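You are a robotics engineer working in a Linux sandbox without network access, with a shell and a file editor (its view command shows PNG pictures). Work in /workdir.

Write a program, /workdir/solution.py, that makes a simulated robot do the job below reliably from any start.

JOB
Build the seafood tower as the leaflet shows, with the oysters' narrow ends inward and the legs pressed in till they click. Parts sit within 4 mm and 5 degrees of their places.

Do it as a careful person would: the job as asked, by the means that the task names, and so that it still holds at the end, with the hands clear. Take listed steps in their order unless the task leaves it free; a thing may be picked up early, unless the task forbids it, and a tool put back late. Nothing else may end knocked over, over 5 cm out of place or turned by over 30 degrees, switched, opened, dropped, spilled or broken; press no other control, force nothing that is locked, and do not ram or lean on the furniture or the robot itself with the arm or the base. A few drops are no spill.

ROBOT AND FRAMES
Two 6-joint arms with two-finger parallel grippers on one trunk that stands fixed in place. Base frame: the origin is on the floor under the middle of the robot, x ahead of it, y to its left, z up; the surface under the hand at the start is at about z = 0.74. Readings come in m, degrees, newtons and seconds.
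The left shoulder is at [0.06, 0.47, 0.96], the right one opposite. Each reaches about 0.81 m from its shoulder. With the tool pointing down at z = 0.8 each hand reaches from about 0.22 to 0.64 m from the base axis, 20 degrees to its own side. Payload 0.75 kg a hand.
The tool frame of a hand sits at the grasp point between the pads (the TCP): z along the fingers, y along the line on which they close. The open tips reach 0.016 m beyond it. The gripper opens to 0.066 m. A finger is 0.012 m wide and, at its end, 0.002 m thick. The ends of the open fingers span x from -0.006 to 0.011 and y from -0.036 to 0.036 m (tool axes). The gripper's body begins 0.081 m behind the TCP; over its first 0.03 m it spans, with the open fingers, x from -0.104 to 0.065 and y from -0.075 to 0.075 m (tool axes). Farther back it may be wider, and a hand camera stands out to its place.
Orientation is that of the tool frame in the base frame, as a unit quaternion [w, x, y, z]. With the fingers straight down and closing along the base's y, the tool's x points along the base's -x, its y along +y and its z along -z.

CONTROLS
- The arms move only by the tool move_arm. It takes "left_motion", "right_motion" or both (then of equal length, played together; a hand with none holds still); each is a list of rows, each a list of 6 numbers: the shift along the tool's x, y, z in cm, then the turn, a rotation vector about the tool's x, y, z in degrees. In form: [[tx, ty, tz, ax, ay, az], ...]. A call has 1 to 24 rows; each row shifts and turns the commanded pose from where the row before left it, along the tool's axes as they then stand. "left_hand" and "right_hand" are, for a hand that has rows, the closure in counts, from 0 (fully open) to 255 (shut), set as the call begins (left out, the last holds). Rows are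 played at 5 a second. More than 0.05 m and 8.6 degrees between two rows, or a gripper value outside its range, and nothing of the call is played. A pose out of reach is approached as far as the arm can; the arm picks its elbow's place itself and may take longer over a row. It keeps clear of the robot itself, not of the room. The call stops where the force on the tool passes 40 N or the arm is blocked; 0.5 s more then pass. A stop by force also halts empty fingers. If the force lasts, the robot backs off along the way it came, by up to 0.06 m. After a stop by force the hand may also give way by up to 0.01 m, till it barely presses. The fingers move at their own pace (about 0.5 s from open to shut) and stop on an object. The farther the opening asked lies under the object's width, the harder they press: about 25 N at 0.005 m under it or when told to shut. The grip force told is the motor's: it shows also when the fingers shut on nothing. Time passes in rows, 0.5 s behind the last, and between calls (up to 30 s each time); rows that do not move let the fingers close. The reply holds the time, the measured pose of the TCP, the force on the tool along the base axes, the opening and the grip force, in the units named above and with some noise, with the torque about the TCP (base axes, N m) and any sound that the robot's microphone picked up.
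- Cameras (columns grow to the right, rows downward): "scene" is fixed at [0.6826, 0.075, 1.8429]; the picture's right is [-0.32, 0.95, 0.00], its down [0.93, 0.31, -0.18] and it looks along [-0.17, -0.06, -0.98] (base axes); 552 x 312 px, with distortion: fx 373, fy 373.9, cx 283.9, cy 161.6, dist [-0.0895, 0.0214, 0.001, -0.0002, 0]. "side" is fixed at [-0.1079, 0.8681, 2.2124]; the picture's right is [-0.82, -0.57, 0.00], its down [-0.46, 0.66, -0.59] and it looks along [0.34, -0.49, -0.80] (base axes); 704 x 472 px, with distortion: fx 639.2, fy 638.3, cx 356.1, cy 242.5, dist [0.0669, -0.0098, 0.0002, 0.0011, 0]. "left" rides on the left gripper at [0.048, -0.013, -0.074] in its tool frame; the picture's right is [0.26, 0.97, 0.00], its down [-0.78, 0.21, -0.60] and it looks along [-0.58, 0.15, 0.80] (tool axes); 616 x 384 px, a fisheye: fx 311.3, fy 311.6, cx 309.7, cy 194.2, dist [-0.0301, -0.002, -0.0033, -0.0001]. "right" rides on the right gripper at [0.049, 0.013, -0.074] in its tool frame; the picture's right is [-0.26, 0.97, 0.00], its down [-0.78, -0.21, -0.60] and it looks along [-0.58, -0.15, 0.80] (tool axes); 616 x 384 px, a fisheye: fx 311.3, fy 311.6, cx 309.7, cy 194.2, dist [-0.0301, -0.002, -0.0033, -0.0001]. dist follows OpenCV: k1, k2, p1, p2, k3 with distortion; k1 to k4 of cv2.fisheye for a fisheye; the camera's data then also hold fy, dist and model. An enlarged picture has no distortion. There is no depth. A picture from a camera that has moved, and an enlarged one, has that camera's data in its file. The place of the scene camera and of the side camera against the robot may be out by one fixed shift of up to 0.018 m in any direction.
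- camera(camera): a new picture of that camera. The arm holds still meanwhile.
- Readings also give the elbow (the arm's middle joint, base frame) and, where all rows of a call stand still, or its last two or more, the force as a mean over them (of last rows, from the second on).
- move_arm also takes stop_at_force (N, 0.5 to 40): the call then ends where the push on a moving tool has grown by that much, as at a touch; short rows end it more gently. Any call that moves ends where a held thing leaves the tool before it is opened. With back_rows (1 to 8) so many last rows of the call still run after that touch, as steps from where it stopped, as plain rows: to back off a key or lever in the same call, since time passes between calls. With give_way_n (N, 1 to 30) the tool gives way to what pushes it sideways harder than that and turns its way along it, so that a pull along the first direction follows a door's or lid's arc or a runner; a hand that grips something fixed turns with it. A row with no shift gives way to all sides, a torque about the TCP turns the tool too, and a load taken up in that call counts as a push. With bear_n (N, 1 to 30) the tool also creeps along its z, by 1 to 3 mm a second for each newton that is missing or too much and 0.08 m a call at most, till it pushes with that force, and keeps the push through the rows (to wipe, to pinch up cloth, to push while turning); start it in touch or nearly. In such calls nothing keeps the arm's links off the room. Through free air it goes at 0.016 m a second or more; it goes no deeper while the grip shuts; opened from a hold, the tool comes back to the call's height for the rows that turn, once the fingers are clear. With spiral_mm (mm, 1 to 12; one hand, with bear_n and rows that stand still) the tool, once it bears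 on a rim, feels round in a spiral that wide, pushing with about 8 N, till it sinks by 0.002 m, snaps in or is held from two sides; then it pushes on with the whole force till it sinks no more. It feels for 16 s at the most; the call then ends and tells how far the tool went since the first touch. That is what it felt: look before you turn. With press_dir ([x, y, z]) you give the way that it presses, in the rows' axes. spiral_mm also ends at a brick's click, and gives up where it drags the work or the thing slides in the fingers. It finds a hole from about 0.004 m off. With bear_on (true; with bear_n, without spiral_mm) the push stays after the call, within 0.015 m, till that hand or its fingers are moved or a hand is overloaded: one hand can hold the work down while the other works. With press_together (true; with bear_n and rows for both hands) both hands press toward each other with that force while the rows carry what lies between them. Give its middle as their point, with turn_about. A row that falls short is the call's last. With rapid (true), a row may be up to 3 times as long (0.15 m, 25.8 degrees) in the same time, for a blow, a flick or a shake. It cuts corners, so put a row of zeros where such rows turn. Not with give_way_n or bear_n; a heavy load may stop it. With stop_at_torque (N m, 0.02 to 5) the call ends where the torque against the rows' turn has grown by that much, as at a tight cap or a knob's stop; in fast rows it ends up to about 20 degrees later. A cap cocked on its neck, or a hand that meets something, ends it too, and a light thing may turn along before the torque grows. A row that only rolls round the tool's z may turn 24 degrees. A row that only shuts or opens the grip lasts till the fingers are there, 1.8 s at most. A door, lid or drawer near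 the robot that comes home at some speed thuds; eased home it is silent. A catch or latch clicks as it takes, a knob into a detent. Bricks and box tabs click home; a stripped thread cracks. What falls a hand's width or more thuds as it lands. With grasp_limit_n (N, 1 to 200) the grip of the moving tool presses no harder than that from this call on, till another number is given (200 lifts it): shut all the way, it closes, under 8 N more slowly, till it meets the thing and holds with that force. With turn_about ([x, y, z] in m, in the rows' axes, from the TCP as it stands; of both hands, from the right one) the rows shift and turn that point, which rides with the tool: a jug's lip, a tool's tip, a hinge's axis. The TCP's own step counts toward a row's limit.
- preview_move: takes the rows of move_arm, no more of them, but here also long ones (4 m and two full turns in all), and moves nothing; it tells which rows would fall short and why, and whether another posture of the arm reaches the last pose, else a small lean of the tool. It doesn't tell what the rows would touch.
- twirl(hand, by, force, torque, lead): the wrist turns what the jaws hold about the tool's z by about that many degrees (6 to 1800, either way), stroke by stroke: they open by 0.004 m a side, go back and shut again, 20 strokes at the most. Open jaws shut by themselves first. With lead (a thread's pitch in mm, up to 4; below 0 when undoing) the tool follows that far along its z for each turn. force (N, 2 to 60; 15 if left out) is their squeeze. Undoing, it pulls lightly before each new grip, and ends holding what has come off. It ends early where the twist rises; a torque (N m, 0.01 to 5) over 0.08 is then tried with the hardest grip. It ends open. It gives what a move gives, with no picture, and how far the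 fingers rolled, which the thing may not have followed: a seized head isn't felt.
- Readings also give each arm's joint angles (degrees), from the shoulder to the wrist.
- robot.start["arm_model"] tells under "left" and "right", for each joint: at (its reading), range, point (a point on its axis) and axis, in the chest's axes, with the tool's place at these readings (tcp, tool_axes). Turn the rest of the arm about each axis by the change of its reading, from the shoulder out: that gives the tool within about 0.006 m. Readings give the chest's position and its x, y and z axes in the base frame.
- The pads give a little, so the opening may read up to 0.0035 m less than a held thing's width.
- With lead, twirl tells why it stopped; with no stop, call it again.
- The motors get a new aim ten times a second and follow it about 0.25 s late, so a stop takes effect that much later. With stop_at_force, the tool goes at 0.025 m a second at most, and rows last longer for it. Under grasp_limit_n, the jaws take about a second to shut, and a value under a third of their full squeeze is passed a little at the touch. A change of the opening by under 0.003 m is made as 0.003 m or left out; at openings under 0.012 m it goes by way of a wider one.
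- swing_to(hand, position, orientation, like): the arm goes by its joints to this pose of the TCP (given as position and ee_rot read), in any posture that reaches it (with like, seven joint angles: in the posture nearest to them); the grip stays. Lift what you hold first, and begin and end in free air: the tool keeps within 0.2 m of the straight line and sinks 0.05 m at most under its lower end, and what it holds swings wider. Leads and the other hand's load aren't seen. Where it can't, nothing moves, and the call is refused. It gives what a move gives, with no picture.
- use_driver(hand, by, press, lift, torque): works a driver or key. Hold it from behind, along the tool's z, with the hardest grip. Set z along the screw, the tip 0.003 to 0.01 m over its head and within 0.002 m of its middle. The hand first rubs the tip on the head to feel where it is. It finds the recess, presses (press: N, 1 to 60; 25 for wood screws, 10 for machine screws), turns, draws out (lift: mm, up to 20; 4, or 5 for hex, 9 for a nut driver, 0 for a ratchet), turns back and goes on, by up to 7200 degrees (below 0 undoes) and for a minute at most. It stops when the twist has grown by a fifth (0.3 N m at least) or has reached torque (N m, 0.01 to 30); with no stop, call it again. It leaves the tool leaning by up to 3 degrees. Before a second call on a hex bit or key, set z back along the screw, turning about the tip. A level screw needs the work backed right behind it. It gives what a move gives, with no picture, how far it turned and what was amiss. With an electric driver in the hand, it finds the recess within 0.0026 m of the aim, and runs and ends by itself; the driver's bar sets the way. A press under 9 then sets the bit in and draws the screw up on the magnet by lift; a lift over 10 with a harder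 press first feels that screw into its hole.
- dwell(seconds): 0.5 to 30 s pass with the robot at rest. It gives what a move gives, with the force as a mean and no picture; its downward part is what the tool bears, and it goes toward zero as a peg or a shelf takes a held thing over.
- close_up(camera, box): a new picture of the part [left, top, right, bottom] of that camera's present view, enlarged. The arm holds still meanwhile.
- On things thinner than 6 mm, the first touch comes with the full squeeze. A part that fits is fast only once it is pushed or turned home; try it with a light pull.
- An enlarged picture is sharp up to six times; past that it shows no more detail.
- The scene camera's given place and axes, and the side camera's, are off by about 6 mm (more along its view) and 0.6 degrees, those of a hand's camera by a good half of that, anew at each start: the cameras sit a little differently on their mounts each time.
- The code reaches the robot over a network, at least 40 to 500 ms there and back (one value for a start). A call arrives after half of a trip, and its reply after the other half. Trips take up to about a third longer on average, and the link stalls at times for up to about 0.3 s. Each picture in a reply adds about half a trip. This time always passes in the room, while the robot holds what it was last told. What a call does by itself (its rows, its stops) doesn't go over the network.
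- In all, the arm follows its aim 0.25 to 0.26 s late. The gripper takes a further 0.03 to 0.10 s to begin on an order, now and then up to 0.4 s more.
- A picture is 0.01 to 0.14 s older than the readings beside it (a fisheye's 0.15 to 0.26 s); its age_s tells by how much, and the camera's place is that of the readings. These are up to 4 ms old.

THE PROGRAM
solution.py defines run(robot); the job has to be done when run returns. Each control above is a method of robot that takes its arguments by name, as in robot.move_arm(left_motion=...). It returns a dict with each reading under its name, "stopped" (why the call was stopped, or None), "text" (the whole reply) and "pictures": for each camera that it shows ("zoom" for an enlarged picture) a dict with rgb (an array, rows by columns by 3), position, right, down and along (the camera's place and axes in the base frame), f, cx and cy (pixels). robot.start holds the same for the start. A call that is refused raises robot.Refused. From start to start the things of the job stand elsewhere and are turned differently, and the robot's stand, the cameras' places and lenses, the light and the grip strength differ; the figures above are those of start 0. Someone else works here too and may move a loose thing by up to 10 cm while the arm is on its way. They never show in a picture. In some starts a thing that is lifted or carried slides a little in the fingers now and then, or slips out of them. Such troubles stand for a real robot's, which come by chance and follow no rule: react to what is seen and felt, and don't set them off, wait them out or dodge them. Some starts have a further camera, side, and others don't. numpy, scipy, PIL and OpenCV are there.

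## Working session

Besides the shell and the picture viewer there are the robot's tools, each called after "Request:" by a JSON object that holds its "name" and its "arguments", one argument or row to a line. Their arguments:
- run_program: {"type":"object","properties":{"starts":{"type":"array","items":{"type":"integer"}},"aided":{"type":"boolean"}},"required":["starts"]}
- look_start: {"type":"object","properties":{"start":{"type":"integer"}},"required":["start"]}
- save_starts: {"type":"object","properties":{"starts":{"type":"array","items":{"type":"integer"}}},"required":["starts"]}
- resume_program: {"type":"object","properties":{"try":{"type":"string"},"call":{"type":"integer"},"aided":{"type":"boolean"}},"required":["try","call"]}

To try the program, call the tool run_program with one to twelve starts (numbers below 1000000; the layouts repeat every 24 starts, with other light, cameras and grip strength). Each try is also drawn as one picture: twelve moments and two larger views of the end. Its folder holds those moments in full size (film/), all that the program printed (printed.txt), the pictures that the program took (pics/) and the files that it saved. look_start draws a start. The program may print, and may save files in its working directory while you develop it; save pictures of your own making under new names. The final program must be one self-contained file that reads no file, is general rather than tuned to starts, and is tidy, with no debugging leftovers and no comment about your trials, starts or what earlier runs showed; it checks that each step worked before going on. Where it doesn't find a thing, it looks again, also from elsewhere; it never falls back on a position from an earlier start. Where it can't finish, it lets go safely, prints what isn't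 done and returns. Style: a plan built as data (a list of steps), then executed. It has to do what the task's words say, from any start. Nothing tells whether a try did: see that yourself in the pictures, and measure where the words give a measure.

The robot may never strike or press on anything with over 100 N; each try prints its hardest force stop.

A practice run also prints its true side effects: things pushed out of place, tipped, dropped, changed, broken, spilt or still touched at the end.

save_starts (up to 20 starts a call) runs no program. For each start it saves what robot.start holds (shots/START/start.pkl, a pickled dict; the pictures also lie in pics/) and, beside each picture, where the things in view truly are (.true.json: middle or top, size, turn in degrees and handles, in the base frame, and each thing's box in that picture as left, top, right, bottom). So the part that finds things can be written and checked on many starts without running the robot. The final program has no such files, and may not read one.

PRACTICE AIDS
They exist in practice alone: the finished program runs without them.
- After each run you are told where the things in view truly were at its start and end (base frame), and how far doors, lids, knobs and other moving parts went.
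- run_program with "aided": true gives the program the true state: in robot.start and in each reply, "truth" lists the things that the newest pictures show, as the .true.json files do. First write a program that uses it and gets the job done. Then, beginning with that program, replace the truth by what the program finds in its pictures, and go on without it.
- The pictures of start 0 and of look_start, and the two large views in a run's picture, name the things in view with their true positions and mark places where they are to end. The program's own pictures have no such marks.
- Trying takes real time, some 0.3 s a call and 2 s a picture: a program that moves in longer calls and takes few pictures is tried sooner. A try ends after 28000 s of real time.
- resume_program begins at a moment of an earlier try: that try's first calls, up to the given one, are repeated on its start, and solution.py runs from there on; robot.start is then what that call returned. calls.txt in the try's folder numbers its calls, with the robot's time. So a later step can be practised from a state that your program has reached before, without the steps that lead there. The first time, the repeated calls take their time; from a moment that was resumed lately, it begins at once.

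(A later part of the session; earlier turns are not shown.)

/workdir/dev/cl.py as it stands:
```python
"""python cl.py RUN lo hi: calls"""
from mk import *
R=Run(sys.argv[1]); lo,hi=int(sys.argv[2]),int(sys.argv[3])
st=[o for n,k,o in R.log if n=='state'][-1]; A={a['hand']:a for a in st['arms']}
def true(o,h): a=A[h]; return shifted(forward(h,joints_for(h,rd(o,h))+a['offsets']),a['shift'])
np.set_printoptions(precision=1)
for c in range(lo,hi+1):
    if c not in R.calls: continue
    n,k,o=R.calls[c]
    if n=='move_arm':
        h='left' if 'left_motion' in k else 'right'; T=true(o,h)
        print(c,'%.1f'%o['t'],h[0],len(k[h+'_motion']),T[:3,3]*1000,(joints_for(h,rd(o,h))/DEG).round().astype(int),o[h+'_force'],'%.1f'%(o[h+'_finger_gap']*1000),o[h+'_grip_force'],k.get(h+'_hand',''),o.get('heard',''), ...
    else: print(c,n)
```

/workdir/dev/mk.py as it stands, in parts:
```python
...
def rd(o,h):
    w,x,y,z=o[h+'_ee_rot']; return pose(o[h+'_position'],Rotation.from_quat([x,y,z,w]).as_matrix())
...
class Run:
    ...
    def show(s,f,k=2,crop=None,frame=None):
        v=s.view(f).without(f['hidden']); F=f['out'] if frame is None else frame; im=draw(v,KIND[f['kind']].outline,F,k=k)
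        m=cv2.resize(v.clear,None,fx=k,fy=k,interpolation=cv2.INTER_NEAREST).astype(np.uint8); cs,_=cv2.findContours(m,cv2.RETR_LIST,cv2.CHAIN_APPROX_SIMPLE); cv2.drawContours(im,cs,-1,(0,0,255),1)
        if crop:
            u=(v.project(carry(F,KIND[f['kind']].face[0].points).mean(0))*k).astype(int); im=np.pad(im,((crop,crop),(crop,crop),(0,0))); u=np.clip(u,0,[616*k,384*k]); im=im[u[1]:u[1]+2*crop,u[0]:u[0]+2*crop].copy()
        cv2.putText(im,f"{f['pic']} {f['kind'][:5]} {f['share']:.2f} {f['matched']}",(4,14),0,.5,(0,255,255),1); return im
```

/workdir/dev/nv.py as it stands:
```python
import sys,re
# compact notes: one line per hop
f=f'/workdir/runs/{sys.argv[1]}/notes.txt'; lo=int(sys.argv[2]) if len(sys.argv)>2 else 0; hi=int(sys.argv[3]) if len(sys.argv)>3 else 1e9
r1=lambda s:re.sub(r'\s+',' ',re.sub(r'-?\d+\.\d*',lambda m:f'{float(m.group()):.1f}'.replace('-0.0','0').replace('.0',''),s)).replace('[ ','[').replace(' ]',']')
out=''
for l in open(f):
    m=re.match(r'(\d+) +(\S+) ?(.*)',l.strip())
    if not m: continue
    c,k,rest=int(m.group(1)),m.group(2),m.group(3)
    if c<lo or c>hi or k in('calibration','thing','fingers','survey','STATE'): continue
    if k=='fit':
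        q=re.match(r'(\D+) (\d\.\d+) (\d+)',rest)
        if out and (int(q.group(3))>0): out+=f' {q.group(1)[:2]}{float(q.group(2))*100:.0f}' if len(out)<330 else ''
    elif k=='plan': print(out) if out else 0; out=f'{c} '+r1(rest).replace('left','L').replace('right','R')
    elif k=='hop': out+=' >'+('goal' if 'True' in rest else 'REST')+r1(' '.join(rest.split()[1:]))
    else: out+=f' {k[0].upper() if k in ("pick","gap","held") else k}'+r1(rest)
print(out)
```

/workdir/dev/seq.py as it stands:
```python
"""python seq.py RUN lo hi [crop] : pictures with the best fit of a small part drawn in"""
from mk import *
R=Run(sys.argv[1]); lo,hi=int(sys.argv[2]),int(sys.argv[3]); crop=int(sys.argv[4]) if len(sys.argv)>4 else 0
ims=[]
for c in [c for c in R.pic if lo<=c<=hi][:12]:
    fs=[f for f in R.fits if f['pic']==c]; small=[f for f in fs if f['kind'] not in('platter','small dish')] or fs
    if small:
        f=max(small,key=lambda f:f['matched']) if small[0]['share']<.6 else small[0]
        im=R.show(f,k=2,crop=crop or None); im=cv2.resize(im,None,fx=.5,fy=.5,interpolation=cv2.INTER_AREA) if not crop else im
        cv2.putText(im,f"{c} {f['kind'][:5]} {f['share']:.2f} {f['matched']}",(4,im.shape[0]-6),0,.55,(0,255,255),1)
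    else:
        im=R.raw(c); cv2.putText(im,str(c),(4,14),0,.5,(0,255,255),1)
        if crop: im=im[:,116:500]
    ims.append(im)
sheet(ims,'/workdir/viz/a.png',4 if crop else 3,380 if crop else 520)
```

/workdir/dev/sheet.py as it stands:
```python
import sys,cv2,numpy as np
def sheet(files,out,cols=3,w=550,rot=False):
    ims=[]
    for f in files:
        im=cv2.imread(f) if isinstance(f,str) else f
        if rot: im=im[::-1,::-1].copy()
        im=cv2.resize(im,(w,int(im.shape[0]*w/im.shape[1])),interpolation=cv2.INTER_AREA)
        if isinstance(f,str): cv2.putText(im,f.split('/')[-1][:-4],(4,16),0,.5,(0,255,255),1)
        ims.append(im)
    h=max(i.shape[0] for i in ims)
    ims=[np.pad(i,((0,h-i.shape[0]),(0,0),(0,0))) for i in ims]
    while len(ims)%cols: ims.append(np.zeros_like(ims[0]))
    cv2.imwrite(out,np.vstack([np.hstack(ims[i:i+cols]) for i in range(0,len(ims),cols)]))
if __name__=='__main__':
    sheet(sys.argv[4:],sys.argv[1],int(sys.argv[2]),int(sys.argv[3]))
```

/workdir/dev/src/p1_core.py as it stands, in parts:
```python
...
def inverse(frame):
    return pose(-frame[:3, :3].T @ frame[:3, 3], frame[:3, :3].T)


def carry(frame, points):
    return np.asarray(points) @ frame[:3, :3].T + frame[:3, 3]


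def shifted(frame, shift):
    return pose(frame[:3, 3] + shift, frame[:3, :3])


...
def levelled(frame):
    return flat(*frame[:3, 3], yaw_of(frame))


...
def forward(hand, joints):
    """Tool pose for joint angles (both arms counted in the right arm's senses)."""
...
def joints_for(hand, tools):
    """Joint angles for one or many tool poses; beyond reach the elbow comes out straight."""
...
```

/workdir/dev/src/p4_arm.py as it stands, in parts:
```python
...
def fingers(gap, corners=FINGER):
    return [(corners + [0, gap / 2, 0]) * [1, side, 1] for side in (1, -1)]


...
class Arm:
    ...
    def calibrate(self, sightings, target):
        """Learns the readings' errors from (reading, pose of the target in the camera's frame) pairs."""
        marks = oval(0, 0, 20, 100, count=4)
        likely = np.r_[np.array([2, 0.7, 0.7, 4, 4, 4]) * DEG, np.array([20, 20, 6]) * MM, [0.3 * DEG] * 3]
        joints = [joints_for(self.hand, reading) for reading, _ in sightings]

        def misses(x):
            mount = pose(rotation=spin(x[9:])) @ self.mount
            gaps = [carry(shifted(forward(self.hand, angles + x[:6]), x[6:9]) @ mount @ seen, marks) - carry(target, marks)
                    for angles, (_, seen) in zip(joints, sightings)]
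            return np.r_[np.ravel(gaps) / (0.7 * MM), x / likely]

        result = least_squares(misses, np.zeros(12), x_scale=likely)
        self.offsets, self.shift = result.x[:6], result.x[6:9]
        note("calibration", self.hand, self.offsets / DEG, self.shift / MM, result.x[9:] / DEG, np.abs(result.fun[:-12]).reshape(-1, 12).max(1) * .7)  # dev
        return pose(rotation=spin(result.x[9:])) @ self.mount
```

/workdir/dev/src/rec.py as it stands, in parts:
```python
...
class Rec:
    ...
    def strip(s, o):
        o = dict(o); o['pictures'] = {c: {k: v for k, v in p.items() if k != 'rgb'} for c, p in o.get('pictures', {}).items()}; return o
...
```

```bash
cd /workdir/dev; python nv.py 023_start0 | cut -c1-520
```

```text
31 sauce pot R -15 0 4.5 9.1 sa93 P1.4 G46.7 sa84 H[0.1 -0.9 -0.3] [-1.3 0.1 0] >goal15.8 sa75 H[0.1 0.2 0.1] [0 -0.4 0] >goal3.1 pl81 place0.4 [-0.2 -0.9 -0.7] pl85 sa87 resultsa [-0.6 -0.7 -0.9] [0.1 -0.3 104.9]
49 oyster L 0 0 0 154.2 oy80 P1.1 G41.3 oy85 H[0.1 0 -0.6] [-0.3 0.5 0.4] >REST155.6 [0.4 0 0.7] oy81 H[0.3 0.1 -0.3] [0.1 -0.5 -0.1] >REST155.4 [0.4 0 0.7] place1.1 [-0.4 -0.2 -0.6]
67 oyster R -29 10 33.5 85.4 oy82 P1 G43.5 oy74 H[0.5 2 -0.1] [0.6 -0.2 -0.4] >goal25.9 oy79 H[0.3 0.1 -0.4] [0.4 0.1 0.1] >goal17.1 pl78 place0.8 [0.9 1.2 1.2] pl92 oy83 resultoy [-0.7 1.1 -1] [0.2 0 0.2]
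86 oyster L 0 0 0 76 oy83 P1.4 G41.7 oy82 H[-0.2 1.3 -0.6] [0.6 0.5 0.8] >REST76.1 [0.4 0 0.7] oy77 H[0.3 -0.2 -0.1] [-0.9 -0.7 0.2] >REST76 [0.4 0 0.7] place0.9 [0 -0.8 -0.7]
104 oyster R 0 0 0 6 oy84 P1.3 G41.1 oy86 H[-0.1 0 -0.7] [-0.4 -0.1 -0.4] >goal18.9 oy88 H[-0.8 -0.1 0.8] [-0.2 1.5 -0.5] >goal6.1 pl84 place0.2 [0.3 0 1.1] pl90 oy89 resultoy [0.4 0.7 -1] [0 0 -0.1]
125 oyster L 0 0 0 134.5 oy85 P1.4 G41.8 oy83 H[-0.3 0.7 -0.5] [0 0.7 0.8] >REST134.8 [0.4 0 0.7] oy80 H[0.2 0 -0.2] [-0.1 -0.3 0.1] >REST134.5 [0.4 0 0.7] place1.2 [0.1 -0.3 0.7]
144 oyster R -42 0 24.4 64.5 oy75 P1.2 G43.3 oy49 oy50 oy45 oy46 oy37 oy34 oy44 oy62 oy14 oy42 oy36 oy22 oy25 oy57 oy51 oy37 oy38 oy31 oy36 oy37 oy22 oy48 oy32 oy22 oy27 H[-0.7 1.6 -1.6] [1.4 3.5 -1.5] >goal20.8 oy64 H[1.4 0.5 1.3] [-0.6 -3.7 2.7] >goal16.6 pl75 place0.5 [0.2 0.6 0.5] pl75 oy71 resultoy [-0.7 -1 -1.1] [0.2 0.1 -0.4]
163 oyster L 0 0 0 76 oy83 P1.1 G42.2 oy87 H[-0.9 -0.1 -0.1] [-0.3 1.4 -0.5] >REST76.3 [0.4 0 0.7] oy82 H[-0.1 0.1 0] [0.3 0.1 0] >REST76 [0.4 0 0.7] place1.1 [-1.8 0 -0.2]
181 oyster R 0 0 0 6 oy79 P1.3 G42 oy71 H[-1.3 -0.5 -0.5] [0.9 0.8 -0.2] >goal21.2 oy71 H[0 -0.3 -0.2] [-0.3 0.1 0.1] >goal6 pl79 place0.4 [-0.1 -0.3 -0.8] pl76 oy74 resultoy [0.5 -0.1 -0.8] [-0.1 0 -0.4]
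202 oyster L 25 0 10 34 oy85 P0.7 G42.3 oy89 H[-0.4 0.7 -0.4] [0.3 1.8 0] >goal30 oy74 H[0.5 -0.1 -0.4] [-0.7 -1.4 0.2] >goal17.4 pl82 place1.5 [0.5 -1.1 -0.4] pl97 oy78 resultoy [0.1 0.8 -0.6] [0 -0.1 -0.1]
222 oyster L -10 0 2.5 11.9 oy92 P1.1 G41.7 oy68 H[0.9 1.3 0.1] [0 -0.2 -0.6] >goal19.5 oy68 H[0.7 -0.5 3] [-1.4 -1.2 -0.6] >goal6.2 pl82 place0.7 [1.7 -1.9 2.1] place0.8 [0.1 -0.8 2] pl84 oy87 resultoy [-0.6 1.8 -1] [-0.1 0.2 1.6] oy80 oy72 resultoy [-0.1 1.1 -1.1] [0.1 -0.1 0.6] oy71 oy88 resultoy [-0.1 1 -1.5] [0 -0.1 -0.8] oy89 resultoy [-0.6 1.8 -1.7] [-0.1 0.2 1.5] resultsa [-0.4 -1.2 -0.8] [-0.1 -0.4 104.9] resultoy [0.3 -0.1 -1.1] [-0.1 0.1 0.2] resultoy [-0.7 -0.9 -1.1] [0.2 0.1 -1.9] resultoy [0.7 0.5 -0.
253 lemon half R 0 0 0 109.3 le100 P0.5 G44.5 le102 H[0.3 1 -2.1] [0.6 -0.7 -0.1] >REST109.4 [0.3 0 0.7] le100 H[0.2 0.1 -0.3] [0.2 -0.3 0] >REST109.4 [0.3 0 0.7] place1.1 [0.9 1.3 0.5]
270 lemon half L 30 0 13.5 39.3 le98 >>left hand out of reach, approached as far as the arm can: row 2 (row 2: the arm would meet the robot's body; short by 0 m and 0 degrees) TROUBLEthe left arm would meet the robot's body
276 lemon half L 30 0 13.5 39.3 le100 P1.3 G44 le102 H[-1.4 0.9 0.4] [-1.7 -0.1 -0.2] >goal32.3 le102 H[0.4 -0.1 0.1] [-0.5 -1.1 0] >goal34.4 le100 H[0.2 -0.2 0] [-0.7 -0.6 0] >goal26.5 pl85 place1.3 [1.8 -0.3 0.3] pl89 le100 resultle [1.8 0.5 1.2] [0.1 0 30.2]
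298 lemon half R -10 0 2.5 5 le100 P0.9 G44.4 le100 H[3.5 1.7 -1.6] [0.4 -0.6 0.2] >goal6.3 le100 H[0.5 0.4 -0.6] [0.5 -0.4 0] >goal6.3 pl60 place1.3 [1.1 0.8 1.3] pl94 le100 resultle [0 -1.1 1.7] [0.2 -0.1 59.7]
318 lemon half R 0 0 0 0 le100 P0.8 G44 le98 H[0.6 0.5 -2] [0.3 -0.3 0] >goal12.5 le98 H[0.3 -0.1 -0.3] [-0.1 -0.4 0] >goal0 pl77 place1.1 [-0.1 -0.2 0.9] pl77 le100 resultle [0.2 1.8 1.4] [-0.2 -0.1 -89.8] oy77 resultoy [0.6 -0.2 -0.7] [-0.1 0 -0.6] oy57 oy66 resultoy [-1.2 -0.8 -1.2] [0.2 0 -2] oy84 resultoy [0.4 0.4 -1] [-0.2 0.2 0.5] resultsa [-0.8 -0.5 -1.3] [0.1 -0.2 104.9] resultle [0.7 0.6 1.9] [0.1 0 30.2] resultle [0.1 2 2.9] [-0.3 -0.3 -89.8] resultoy [-0.7 1.2 -1.4] [0.2 0.1 0.7] resultoy [-0.5 1.5 -0.8
343 leg R -38 0 19.7 43 le100 P0.8 G13.6 le95 H[2 1.3 0.1] [0.8 -1.8 0] >goal10.7 le84 H[-0.5 -0.4 0] [-0.1 0.1 0] >goal10.9 pl98 place0.7 [0.1 0 17.3] down[-2.6 -0.6 6] -0.6 down[0.4 1 3.5] 3.7 down[0.7 0.9 3.4] 3.8 down[1.3 1.2 3.1] 9.8 presserright -38 22.6 TROUBLEthe platter did not show where it should presserright -38 24.3 pin7 [-0.2 0.5 4.8] press8 [0.3 0.3 3.7] 9.4 press15 [0.5 -0.2 3.4] 12.9 >>heard: snap press21 [-0.1 1.1 -0.8] 21.1 off[-0.9 0.3 -0.2] -1.6
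384 leg R -25 0 10 20.8 le100 P1.2 G13.6 le93 H[1.2 1.2 -0.2] [0.8 -1.2 0] >goal3.8 le79 H[0.4 0.1 -0.7] [0.3 -0.3 0] >goal5 pl64 place0.7 [0.1 0.4 14.3] down[0.8 1.2 12.3] 0.2 down[-0.5 -0.2 2.2] 0.8 down[1.5 2.6 2.1] 9.2 down[0.5 1.4 1.8] 9.1 presserright -25 13.8 pl91 le83 pin6.6 [-0.4 -0.3 2.9] press8 [0.5 0.4 2] 10 press15 [-0.5 -0.4 1.8] 13.3 >>heard: snap press21 [0.4 0.7 -1.1] 21.9 off[0.1 0.5 -0.7] 1.9
420 leg R 0 0 0 0 le65 P0.4 G13.8 le85 H[1.6 -0.1 -0.6] [-0.8 -0.8 0] >goal0.2 le64 H[0.1 -0.2 -0.2] [-0.2 -0.1 0] >goal0.1 pl92 place0.9 [-0.4 0.3 16.6] down[-0.6 0.3 9.3] 0.7 down[-0.1 0.7 2.5] 0.5 down[1.2 1.2 2] 9.3 down[1.5 1.2 1.8] 10.7 presserright 0 0.2 pl93 le69 pin7 [-0.3 -0.3 2.4] press8 [-0.7 0.1 1.9] 6 >>heard: snap press15 [-0.3 1 -1.9] 18.9 off[-0.4 0.8 -1.4] 0.9 resultoy [0.4 -0.4 -0.3] [-0.1 0 -0.7] resultoy [-1.3 -0.9 -1] [0.2 0 -1.6] resultoy [-0.7 1.7 -0.9] [0 0.2 1.4] resultsa [-0.8 -0.3 -1.1] 
473 small dish R -20 0 7 15.3 sm69 P1.1 G21.3 sm65 H[-0.4 -0.2 0.1] [-0.1 -0.1 0.1] >goal14.8 sm73 H[0.1 0 -0.1] [-0.1 0 0] >goal0.8 place0.5 [-0.3 -0.4 9.5] down[-0.5 -0.2 1.7] 2 down[0.2 0.6 1.5] 5.7 down[-0.1 0.4 1.6] 0.4 sm75 H[0.2 0 0] [0.1 -0.2 -0.1] seated[1.9 1.9 1.7] [1.1 -0.4 1.8] sm79 seated[2.1 1.8 1.8] [1.1 0.2 1.9]
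498 prawn L 0 0 0 72 pr96 P1.4 G31.3 pr95 H[-0.9 1.6 -0.5] [-0.1 -0.2 -1.7] >REST79.3 [0.3 0 0.7] pr95 H[0.2 0.2 -0.4] [-0.1 -0.4 -0.1] >REST79.3 [0.3 0 0.7] place1.2 [0.6 -0.6 0.8]
516 prawn R -5 0 1.8 3.2 pr98 P0.2 G31.3 pr93 H[-0.4 -1.2 0.5] [-0.6 1.1 0.3] >goal91.4 pr95 H[-0.4 0.2 -0.4] [-0.2 -0.8 0.2] >goal76.3 sm49 place1.3 [1 1 4.3] sm71 pr98 resultpr [-0.4 -0.2 0.5] [-0.1 0.1 -1]
537 prawn L 20 -5 29.4 58.3 pr96 P1.4 G27.5 >>stopped in row 3 (left hand): the held thing left the tool; the commanded pose is now the measured one TROUBLEthe left arm stopped in row 3 (left hand): the held thing left the tool; the commanded pose is now the measured one
551 prawn L 20 -5 32 60.9 pr96 P1.7 G0 TROUBLEthe fingers did not get round the prawn
563 prawn L 20 -5 32 60.9 pr15 TROUBLEthe prawn was not where it had been
565 prawn L 20 -10 45.5 85.7 pr96 P7.3 G46.9 TROUBLEthe fingers did not get round the prawn
574 prawn L 20 -10 46.1 86.3 pr96 P0.8 G29.2 >>stopped in row 4 (left hand): the held thing left the tool; the commanded pose is now the measured one TROUBLEthe left arm stopped in row 4 (left hand): the held thing left the tool; the commanded pose is now the measured one
588 prawn L -20 5 28.2 69.1 pr94 P1.3 G31.1 >>stopped in row 5 (left hand): the held thing left the tool; the commanded pose is now the measured one TROUBLEthe left arm stopped in row 5 (left hand): the held thing left the tool; the commanded pose is now the measured one
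605 prawn L 20 -5 27.6 56.4 pr96 P1.6 G27 pr50 pr50 pr35 pr48 pr45 pr29 pr18 pr41 pr17 pr33 pr20 pr18 pr22 pr42 pr31 pr20 pr59 pr29 pr68 pr61 pr40 pr40 pr55 pr31 pr21 pr27 pr18 pr22 pr44 pr31 pr20 H[-1 -5.3 -6] [-6.9 -2.8 -10.9] >REST102.6 [0.3 0.1 0.7] >REST0.1 [0.3 0.1 0.7] place0.4 [1.1 -1.8 -1.1] place0.6 [-1.1 -0.4 -2.2]
626 prawn L -25 0 10 23.9 TROUBLEthe prawn was not where it had been
638 prawn L -25 0 18.4 32.2 pr92 P1.2 G32.1 pr86 H[-0.2 0.2 -0.3] [0.1 0.9 0.4] >goal31.9 pr79 H[-0.7 -0.1 -0.4] [-0.4 1 -0.4] >goal8.2 sm57 place0.9 [1.3 -1 3.4] sm58 pr96 resultpr [-1.4 -0.3 0.3] [0.1 0.2 -0.6]
660 prawn L 0 0 0 114.7 pr96 P0.8 G31.3 pr95 H[-0.4 1.2 -0.9] [-0.2 0.1 -1.6] >REST184.7 [0.6 0.2 0.7] pr95 H[0.2 0 -0.1] [-0.1 -0.4 -0.3] >REST184.7 [0.6 0.2 0.7] place1.2 [-0.2 -0.3 -0.2]
678 prawn L 0 0 0 114.7 pr96 P1 G31.3 pr95 H[-1.1 1.9 -0.6] [0.5 0 -0.8] >REST117.6 [0.3 0.1 0.7] pr93 H[0.3 0.3 -0.3] [0.1 -1.1 0.1] >REST117.6 [0.3 0.1 0.7] place0.7 [0.3 -0.5 0.5]
696 prawn R -35 0 17.5 47.5 pr98 P1.5 G29.2 pr86 H[-0.6 1.6 0.3] [0 -0.1 -1.4] >goal12.2 pr79 H[-0.1 -0.3 -0.4] [0.3 -0.4 0.4] >goal15.4 sm59 place1.1 [-0.1 -0.5 0.8] sm62 pr100 resultpr [1.1 -1 0.2] [0 -0.1 0.1] pr96 resultpr [-0.4 0.4 0.6] [-0.1 0.1 0.3] pr82 resultpr [1.1 -0.9 0.1] [0 -0.2 2.6] pr96 resultpr [-0.6 -0.2 -0.1] [0.1 0.2 0.3]
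719 mussel L 40 0 26.6 64.2 mu98 P1.7 G25.5 mu100 H[-2.2 0.4 -0.1] [0 0.4 1] >goal25 mu100 H[0.2 -0.1 -0.3] [-0.3 0.1 0.1] >goal12.3 sm73 place1 [-0.2 -0.4 1.2] sm69 mu100 resultmu [2.3 0.3 0.7] [-0.1 -0.1 -0.3]
742 mussel L 5 0 4.1 130.7 mu100 P0.8 G24.7 mu100 H[-0.6 -1 -0.6] [-1.3 -2.6 1] >REST126 [0.3 0 0.7] mu100 H[0.3 -0.1 -0.3] [-0.6 -1 -0.2] >REST125.7 [0.3 0 0.7] place1.1 [0.4 -1.1 1.4]
761 mussel R 5 10 21 55.6 mu100 P0.9 G26 mu100 H[0 0.5 -0.3] [0.6 0 1] >goal27.9 mu100 H[0.1 -0.1 -0.1] [-0.2 -0.1 -0.1] >goal15.1 sm79 place1.1 [0 0.4 1.4] sm74 mu100 resultmu [-0.1 -0.3 1] [0.1 0 0.4]
786 mussel L 40 0 93.1 286.7 mu100 P1.6 G53.7 mu100 H[-1.2 3.5 -0.6] [0.3 0.9 0.1] >REST126.3 [0.3 0.1 0.7] mu100 H[0 -0.1 0] [0.1 -0.1 0] >REST111.7 [0.3 0.1 0.7] place0.5 [-0.2 -0.3 0.3]
806 mussel R -32 0 15.4 41.7 mu98 P1.4 G25.8 mu100 H[0.7 -1.6 0.1] [-0.5 -0.1 -1.5] >goal23.4 mu96 H[0.2 -0.2 -1.2] [-0.1 -1.8 -1] >goal25.6 sm54 place1.3 [-0.2 1.3 0.8] sm60 mu100 resultmu [1.9 -0.1 0.2] [0.1 0 2.2] mu100 mu100 resultmu [-0.1 -0.7 1.3] [0.2 0 0.3] pr94 resultpr [-0.3 0.3 0.8] [-0.1 0.1 -0.4] pr92 resultpr [-0.5 -0.2 0.1] [0.1 0.1 0.8] resultpr [0.9 -0.5 0.2] [0 -0.2 1.4] resultmu [2.8 0.9 1.6] [-0.2 -0.2 -0.3] resultmu [2.2 -0.4 1.8] [0.1 0 2.3] ENDreal 1320 cpu 39.7
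```

```bash
cd /workdir/dev; cat > nv.py <<'P'
import sys,re
# compact notes: one line per hop;  python nv.py RUN [lo hi]
f=f'/workdir/runs/{sys.argv[1]}/notes.txt'; lo=int(sys.argv[2]) if len(sys.argv)>2 else 0; hi=int(sys.argv[3]) if len(sys.argv)>3 else 1e9
full=len(sys.argv)>2
r1=lambda s:re.sub(r'\s+',' ',re.sub(r'-?\d+\.\d*',lambda m:f'{float(m.group()):.1f}'.replace('-0.0','0').replace('.0',''),s)).replace('[ ','[').replace(' ]',']')
r0=lambda s:re.sub(r'\s+',' ',re.sub(r'-?\d+\.\d*',lambda m:f'{round(float(m.group()))}',s)).replace('[ ','[').replace(' ]',']')
nums=lambda s:[float(x) for x in re.findall(r'-?\d+\.?\d*',s)]
out=''; last=None; res=0
for l in open(f):
    m=re.match(r'(\d+) +(\S+) ?(.*)',l.strip())
    if not m: continue
    c,k,rest=int(m.group(1)),m.group(2),m.group(3)
    if c<lo or c>hi or k in('calibration','thing','fingers','STATE') or (k=='survey' and not full): continue
    if k=='fit':
        q=re.match(r'(\D+) (\d\.\d+) (\d+)',rest)
        if (c,q.group(1))!=last and (full or float(q.group(2))<.56): out+=f' {q.group(1)[:2]}{float(q.group(2))*100:.0f}'+(f'/{q.group(3)}@{c}' if float(q.group(2))<.56 else '')
        last=(c,q.group(1))
    elif k=='plan': print(out) if out else 0; out=f'{c} '+r0(rest).replace('left','L').replace('right','R')
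    elif k=='hop': out+=' >'+('' if 'True' in rest else 'REST')+r0(rest.split()[1])
    elif k=='held':
        v=nums(rest)
        if full or max(map(abs,v))>3.5: out+=' H'+r0(rest)
    elif k=='result':
        v=nums(rest); e=(v[0]**2+v[1]**2)**.5; a=v[5] if rest[:2] in('oy','pr','mu') else 0
        if full or e>2 or abs(a)>2.5: out+=f' ={rest[:2]}{e:.1f}/{a:.0f}'
    elif k in('pick','place'):
        if full or nums(rest)[0]>1.9: out+=f' {k}'+r1(rest)
    elif k=='gap': out+=' G'+r0(rest)
    elif k in('down','press','off') and not full: out+=' '+k[0]+'%.0f/%.0f'%tuple(nums(rest)[-2:])
    elif k=='>>': out+=' >>'+rest[:40] if 'stopped' not in rest else ''
    elif k=='TROUBLE': out+=f' !!{c} '+rest[:90]
    else: out+=f' {k}'+r1(rest)
print(out)
P
python nv.py 023_start1 | cut -c1-420;  OMP_NUM_THREADS=1 python seq.py 023_start0 538 640 190
```

```text
 le35/17@24 le31/22@26 le13/9@36 le21/15@46
78 sauce pot R 5 0 1 2 G46 >0 >0
96 oyster R 25 -5 29 52 G43 >15 >6
116 oyster R 5 0 3 10 G41 >23 >6
137 oyster L 0 0 0 76 oy2/2@141 !!145 the oyster was not where it had been
145 oyster R 20 0 16 30 G43 >15 >6
165 oyster L 0 0 0 76 G42 >REST92 >REST82
185 oyster R 0 0 6 12 G41 >14 >0
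207 oyster L 15 0 4 15 G42 >19 >6
230 oyster L 15 0 4 19 G42 >28 >12 =oy2.2/-1 =oy2.1/-1 oy38/3@253
255 lemon half R 0 0 2 2 G44 >10 >0
275 lemon half R 5 0 3 4 G43 >6 >6 !!350 no lemon half is to be found !!407 no lemon half is to be found
415 lemon half R 5 0 3 4 G44 >6 >13 >0 le44/12@437 =oy2.7/-1 =oy2.2/0
443 leg R 0 0 0 0 G14 >0 >0 d12/1 d7/1 d2/6 d2/7 d2/10 presserright 0 0.1 pin6.6 [1.3 1 2.2] p2/5 p2/11 >>heard: snap p-2/20 o-1/-0
478 leg R 0 0 0 0 G14 >0 >0 d12/0 d7/2 d2/3 d2/7 d2/11 presserright 0 0.1 pin6.6 [-0.5 0.4 2.6] p2/10 p2/14 >>heard: snap p-1/20 o-0/0
514 leg R 0 0 0 0 G14 >0 >0 d12/1 d6/0 d2/5 d2/11 d1/14 presserright 0 0.1 pin6.6 [1.5 0.6 3.3] p3/7 >>heard: snap p1/15 o2/1 =oy2.3/-0
562 small dish R 0 0 0 0 G22 >0 >0 d5/-4 d1/6 d1/7 d1/8 seated[1.7 1.6 1.4] [0.3 -0.2 1.6] seated[1.8 1.9 1.6] [0.3 -0.3 1.8]
586 prawn L 0 0 0 70 G31 >REST70 >REST70
605 prawn R 0 0 0 0 G31 >0 >0
624 prawn L 0 0 0 72 G31 >REST81 >REST72
642 prawn R -5 0 1 6 G31 >17 >4
663 prawn L -25 0 10 23 G32 >21 >11 sm53/64@686 pr53/10@688 =pr2.1/-1 =pr2.1/-2
690 mussel L 5 0 10 89 G25 >REST90 >REST78
713 mussel R 5 0 1 8 G25 >15 >6
734 mussel L 35 0 121 305 G53 >96 !!746 no free way for the left hand >96 !!747 no free way for the left hand >96 !!748 no free way for the left hand >96 !!749 no free way for the left hand >96 !!750 no free way for the left hand >96 !!751 no free way for the left hand >96 !!752 no free way for the left hand >96 !!753 no free way for the left hand >96 !!754 no free way for the left hand >96 !!755 no free way for the 
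```

View /workdir/viz/a.png

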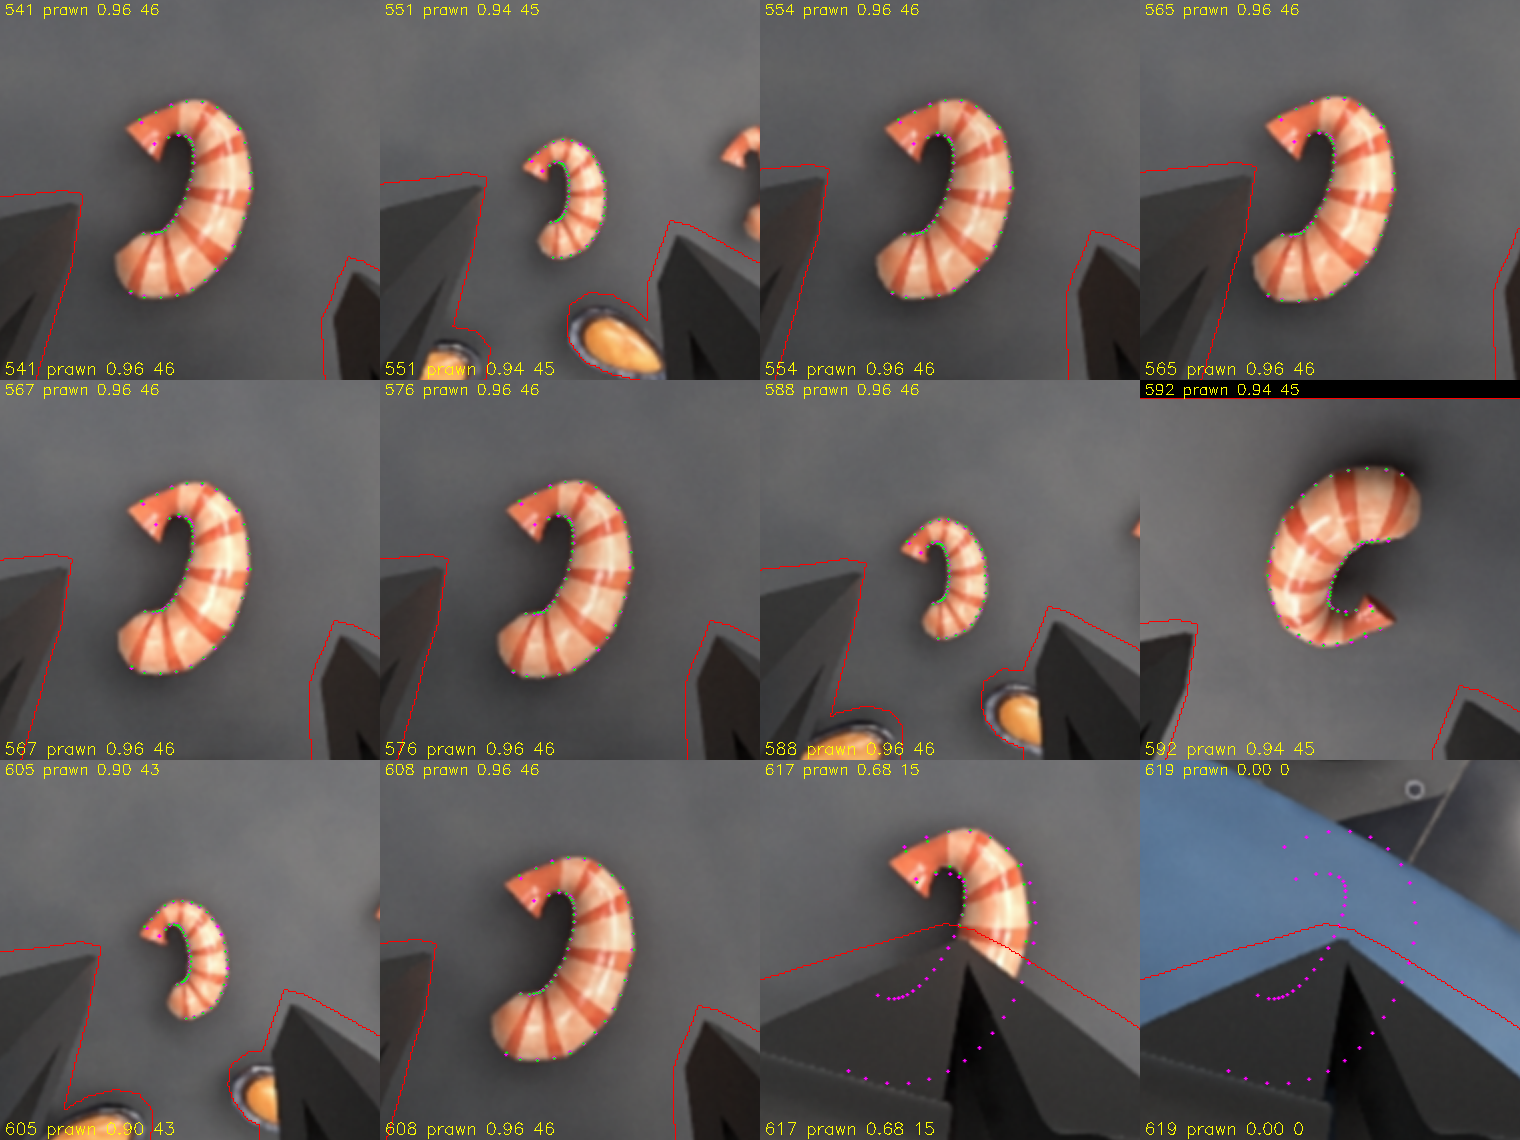

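```bash
cd /workdir/dev; cat > t_a.py <<'P'
from mk import *
np.set_printoptions(precision=1)
for name in ('023_start0','023_start1','022_start9'):
  R=Run(name)
  st=[o for n,k,o in R.log if n=='state'][-1]; A={a['hand']:a for a in st['arms']}
  def true(o,h): a=A[h]; return shifted(forward(h,joints_for(h,rd(o,h))+a['offsets']),a['shift'])
  for c,(n,k,o) in R.calls.items():
    if n=='move_arm' and k.get('grasp_limit_n')==5 and 255 in (k.get('left_hand'),k.get('right_hand')):
        f=[f for f in R.fits if f['pic']<c and f['kind'] in('prawn','lemon half')][-1]
        if f['kind']!='prawn': continue
        h='left' if 'left_hand' in k else 'right'; T=inverse(levelled(f['out']))@true(o,h); g=o[h+'_finger_gap']
        gaps=[R.calls[c+i][2].get(h+'_finger_gap',0)*1000 for i in range(4) if R.calls[c+i][0]=='move_arm']
        print(c,h[0],'z%.1f'%(f['out'][2,3]*1000),[carry(T,b[:4]).mean(0)*1000 for b in fingers(g)],T[:3,2],np.array(gaps),o[h+'_grip_force'],o[h+'_force'])
P
OMP_NUM_THREADS=1 python t_a.py
```

```text
506 l z744.4 [array([-3.3, 18.8, -1.1]), array([ -1.7, -14.4,  -1.3])] [-0.  0. -1.] [31.3 31.3 31.3] 4.7 [-5.6, 4.0, 0.7]
525 r z740.7 [array([ -1.4, -16.8,  -0.3]), array([-3. , 16.4, -0.5])] [-0.1 -0.  -1. ] [31.3 31.3 31.3] 5.4 [0.1, -1.0, 1.3]
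545 l z743.5 [array([-5.5, 14.2,  8.8]), array([ -4. , -15.5,  11.5])] [-0.3 -0.1 -0.9] [27.9 27.5 11.9] 4.1 [1.6, 0.7, 0.5]
558 l z743.5 [array([-5.4, 11.8, 10.7]), array([ -4.2, -12.3,  12.9])] [-0.3 -0.1 -0.9] [22.3  7.1  0.   0. ] 1.7 [1.4, 0.6, 1.7]
582 l z743.5 [array([-6.6, 14.3,  4.1]), array([ -4.9, -16.4,   9.4])] [-0.3 -0.2 -0.9] [29.2 29.2  0.7] 5.7 [-2.6, 1.3, 2.5]
598 l z743.2 [array([ -4.5, -16.4,   6.3]), array([-6.2, 16.5,  3.4])] [-0.3 -0.1 -0.9] [31.1 31.1 17.2] 5.9 [3.1, -0.4, 3.3]
614 l z743.6 [array([-4.7, 14.1,  8.6]), array([ -3. , -14.8,  11.1])] [-0.3 -0.1 -0.9] [27. 27.  0.] 3.2 [6.3, -2.3, 1.1]
646 l z743.8 [array([ -9.3, -15.7,   1.9]), array([-10.9,  18.3,   2. ])] [-0.4 -0.  -0.9] [32.1 32.1 32.1] 5.3 [-5.7, 1.9, 2.5]
667 l z744.1 [array([-2.7, 18.4, -2.2]), array([ -1. , -14.8,  -2.1])] [-0. -0. -1.] [31.3 31.3 31.3] 5.1 [1.6, 0.3, 1.2]
685 l z744.0 [array([-3.4, 19. , -0.7]), array([ -1.7, -14.3,  -0.8])] [-0.  0. -1.] [31.3 31.3 31.3] 5.1 [-5.3, 3.2, 1.9]
704 r z741.9 [array([ 9.6, 19.7,  6.7]), array([ 11.4, -11.4,   6.5])] [ 0.6  0.  -0.8] [29.2 29.2 29.2] 5.0 [-0.5, -1.6, 1.0]
595 l z746.6 [array([-1.8, 18.7,  0.3]), array([  0.1, -14.4,   0.3])] [-0.  0. -1.] [31.2 31.2 31.2] 4.8 [2.0, -2.9, 3.4]
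613 r z740.1 [array([-0.7, 17.5,  1.2]), array([  1. , -15.7,   1.3])] [ 0. -0. -1.] [31.2 31.2 31.2] 4.8 [-0.2, -1.2, 3.4]
632 l z746.5 [array([-1.2, 17.9,  0.2]), array([  0.6, -15.3,   0.2])] [-0.  0. -1.] [31.2 31.2 31.2] 4.1 [1.1, -1.1, 5.5]
651 r z740.1 [array([ 1.8, 18.1,  3. ]), array([  3.5, -14.7,   3. ])] [ 0.1  0.  -1. ] [30.8 30.8 30.8] 4.2 [-1.7, -2.2, 1.5]
673 l z745.0 [array([ -6. , -15.9,   5.1]), array([-7.8, 17.6,  5. ])] [-0.4 -0.  -0.9] [31.6 31.6 31.6] 4.8 [3.6, -0.2, -0.7]
233 l z743.8 [array([ 10.5, -17.2,   7.6]), array([ 8.7, 14.2,  4.6])] [ 0.5 -0.1 -0.9] [29.6 29.6 29.6] 5.4 [-1.3, 0.8, 1.7]
254 l z744.1 [array([  8.8, -11.6,   5.2]), array([ 7. , 20.2,  8. ])] [ 0.5  0.1 -0.9] [30. 30. 30.] 4.2 [1.6, -1.1, -0.1]
275 l z743.7 [array([  1.5, -16.5,   1.3]), array([-0.1, 16.3,  1.1])] [-0. -0. -1.] [30.8 30.8 30.8] 6.4 [-1.8, 0.3, 0.8]
```

```bash
cd /workdir/dev; OMP_NUM_THREADS=1 python cl.py 023_start0 541 547; OMP_NUM_THREADS=1 python cl.py 023_start0 502 508;  OMP_NUM_THREADS=1 python cl.py 023_start0 554 560; OMP_NUM_THREADS=1 python cl.py 023_start0 663 668
```

```text
541 camera
542 1010.5 l 4 [568.8 277.1 785.5] [-19  69  28  -8 101 -11] [1.0, 0.9, 1.2] 47.3 0.0   
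543 1012.1 l 4 [564.1 276.6 774.4] [-19  67  34  -8  97 -10] [9.1, -3.1, -2.0] 47.3 0.1   
544 1013.7 l 4 [560.6 277.  764.4] [-19  67  36  -8  95 -10] [8.7, -2.5, -1.0] 47.3 0.0   
545 1016.2 l 1 [560.7 275.8 768.6] [-19  67  36  -8  95 -10] [1.6, 0.7, 0.5] 27.9 4.1 255  
546 1017.3 l 1 [560.9 275.7 768.8] [-19  67  36  -8  95 -10] [4.3, -1.0, 1.1] 27.5 3.4   
547 1018.9 l 6 [560.9 275.7 780.8] [-19  66  36  -8  97 -10] [-0.2, 0.7, -2.2] 11.9 0.1   stopped in row 3 (left hand): the held thing left the tool; the commanded pose is now the measured one
502 camera
503 934.9 l 4 [556.6 193.1 785.8] [-31  55  53   1  71 -30] [1.1, -0.9, -0.1] 46.7 0.0   
504 936.5 l 4 [556.9 192.  773.3] [-31  56  53   1  70 -30] [0.0, 0.5, 0.3] 46.7 0.1   
505 938.1 l 4 [556.4 192.4 763.3] [-31  57  53   1  69 -30] [-2.4, 0.9, 1.5] 46.7 0.0   
506 940.1 l 1 [554.3 194.4 760.3] [-31  57  54   1  69 -30] [-5.6, 4.0, 0.7] 31.3 4.7 255  
507 941.2 l 1 [554.5 194.5 760.3] [-31  58  54   1  69 -30] [-5.9, 2.7, 1.4] 31.3 4.8   
508 943.2 l 6 [554.4 194.9 789. ] [-31  55  54   1  72 -30] [0.8, 0.2, -1.7] 31.3 4.8   
554 camera
555 1031.1 l 4 [569.9 274.7 786.9] [-19  69  27  -8 101 -10] [-3.3, 1.9, 1.5] 46.9 0.2   
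556 1032.7 l 4 [563.1 274.3 772.3] [-19  68  33  -8  97 -10] [9.4, -2.8, -1.6] 46.9 0.1   
557 1034.3 l 4 [559.5 273.4 765. ] [-20  67  35  -8  95 -10] [7.3, -2.7, -2.1] 46.9 0.1   
558 1036.7 l 1 [560.  272.5 770.2] [-20  67  35  -8  96 -10] [1.4, 0.6, 1.7] 22.3 1.7 255  
559 1037.8 l 1 [560.8 272.2 772.1] [-20  67  35  -8  96 -10] [5.6, -1.7, 3.0] 7.1 2.0   
560 1038.9 l 1 [560.7 272.4 772.8] [-20  67  35  -8  96 -10] [-5.1, 1.9, -0.6] 0.0 0.0   
663 camera
664 1236.6 l 4 [555.4 255.4 786.3] [-25  48  67   1  65 -27] [0.2, -0.4, 0.9] 47.1 0.0   
665 1238.3 l 4 [555.9 255.9 769.9] [-25  50  66   1  64 -27] [-3.6, 2.7, 1.5] 47.1 0.1   
666 1239.9 l 4 [555.9 254.8 762.7] [-25  51  66   1  63 -27] [-0.5, 0.4, 0.6] 47.1 0.1   
667 1242.1 l 1 [553.6 254.7 759. ] [-25  51  67   1  62 -26] [1.6, 0.3, 1.2] 31.3 5.1 255  
668 1243.1 l 1 [553.6 254.7 758.9] [-25  51  67   1  62 -26] [0.5, 0.8, 1.1] 31.3 5.5   
```

```bash
cd /workdir/dev; cat > t_a.py <<'P'
from mk import *
R=Run('023_start1')
st=[o for n,k,o in R.log if n=='state']
for s in (st[0],st[-1]):
  print([(t[0][:3],(t[1][:3,3]*1000).round().astype(int).tolist()) for t in s['things'] if t[0] in('LEMON','POT')])
fs=[f for f in R.fits if f['kind']=='lemon half' and np.linalg.norm(f['out'][:2,3]-[.303,-.512])<.03 and f['call']<420]
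print([(f['pic'],round(f['share'],2),f['matched']) for f in fs])
seen={}
for f in fs: seen.setdefault(f['pic'],f)
sheet([R.show(f,k=5,crop=150) for f in list(seen.values())[:15]],'/workdir/viz/a.png',5,300)
P
OMP_NUM_THREADS=1 python t_a.py
```

```text
[('POT', [274, -557, 743]), ('LEM', [281, -491, 746]), ('LEM', [292, -360, 744])]
[('POT', [0, 1, 19]), ('LEM', [56, -97, 22]), ('LEM', [55, 97, 22]), ('LEM', [-113, 0, 21])]
[(49, np.float64(0.65), 20)]
```

```bash
cd /workdir/dev; cat > t_a.py <<'P'
from mk import *
R=Run('023_start1')
st=[o for n,k,o in R.log if n=='state']
fs=[f for f in R.fits if f['kind']=='lemon half' and np.linalg.norm(f['out'][:2,3]-[.287,-.426])<.03 and f['call']<420]
print([(f['pic'],round(float(f['share']),2),f['matched']) for f in fs])
seen={}
for f in fs: seen.setdefault(f['pic'],f)
sheet([R.show(f,k=5,crop=150) for f in list(seen.values())[:15]],'/workdir/viz/a.png',5,300)
P
OMP_NUM_THREADS=1 python t_a.py
```

```text
[(29, 0.9, 43), (49, 0.62, 30), (51, 1.0, 11), (72, 0.79, 27), (301, 0.83, 40), (321, 0.71, 34), (323, 1.0, 12), (344, 1.0, 19), (358, 0.71, 34), (378, 0.75, 36), (380, 1.0, 13), (401, 1.0, 18), (415, 0.94, 45), (418, 1.0, 48)]
```

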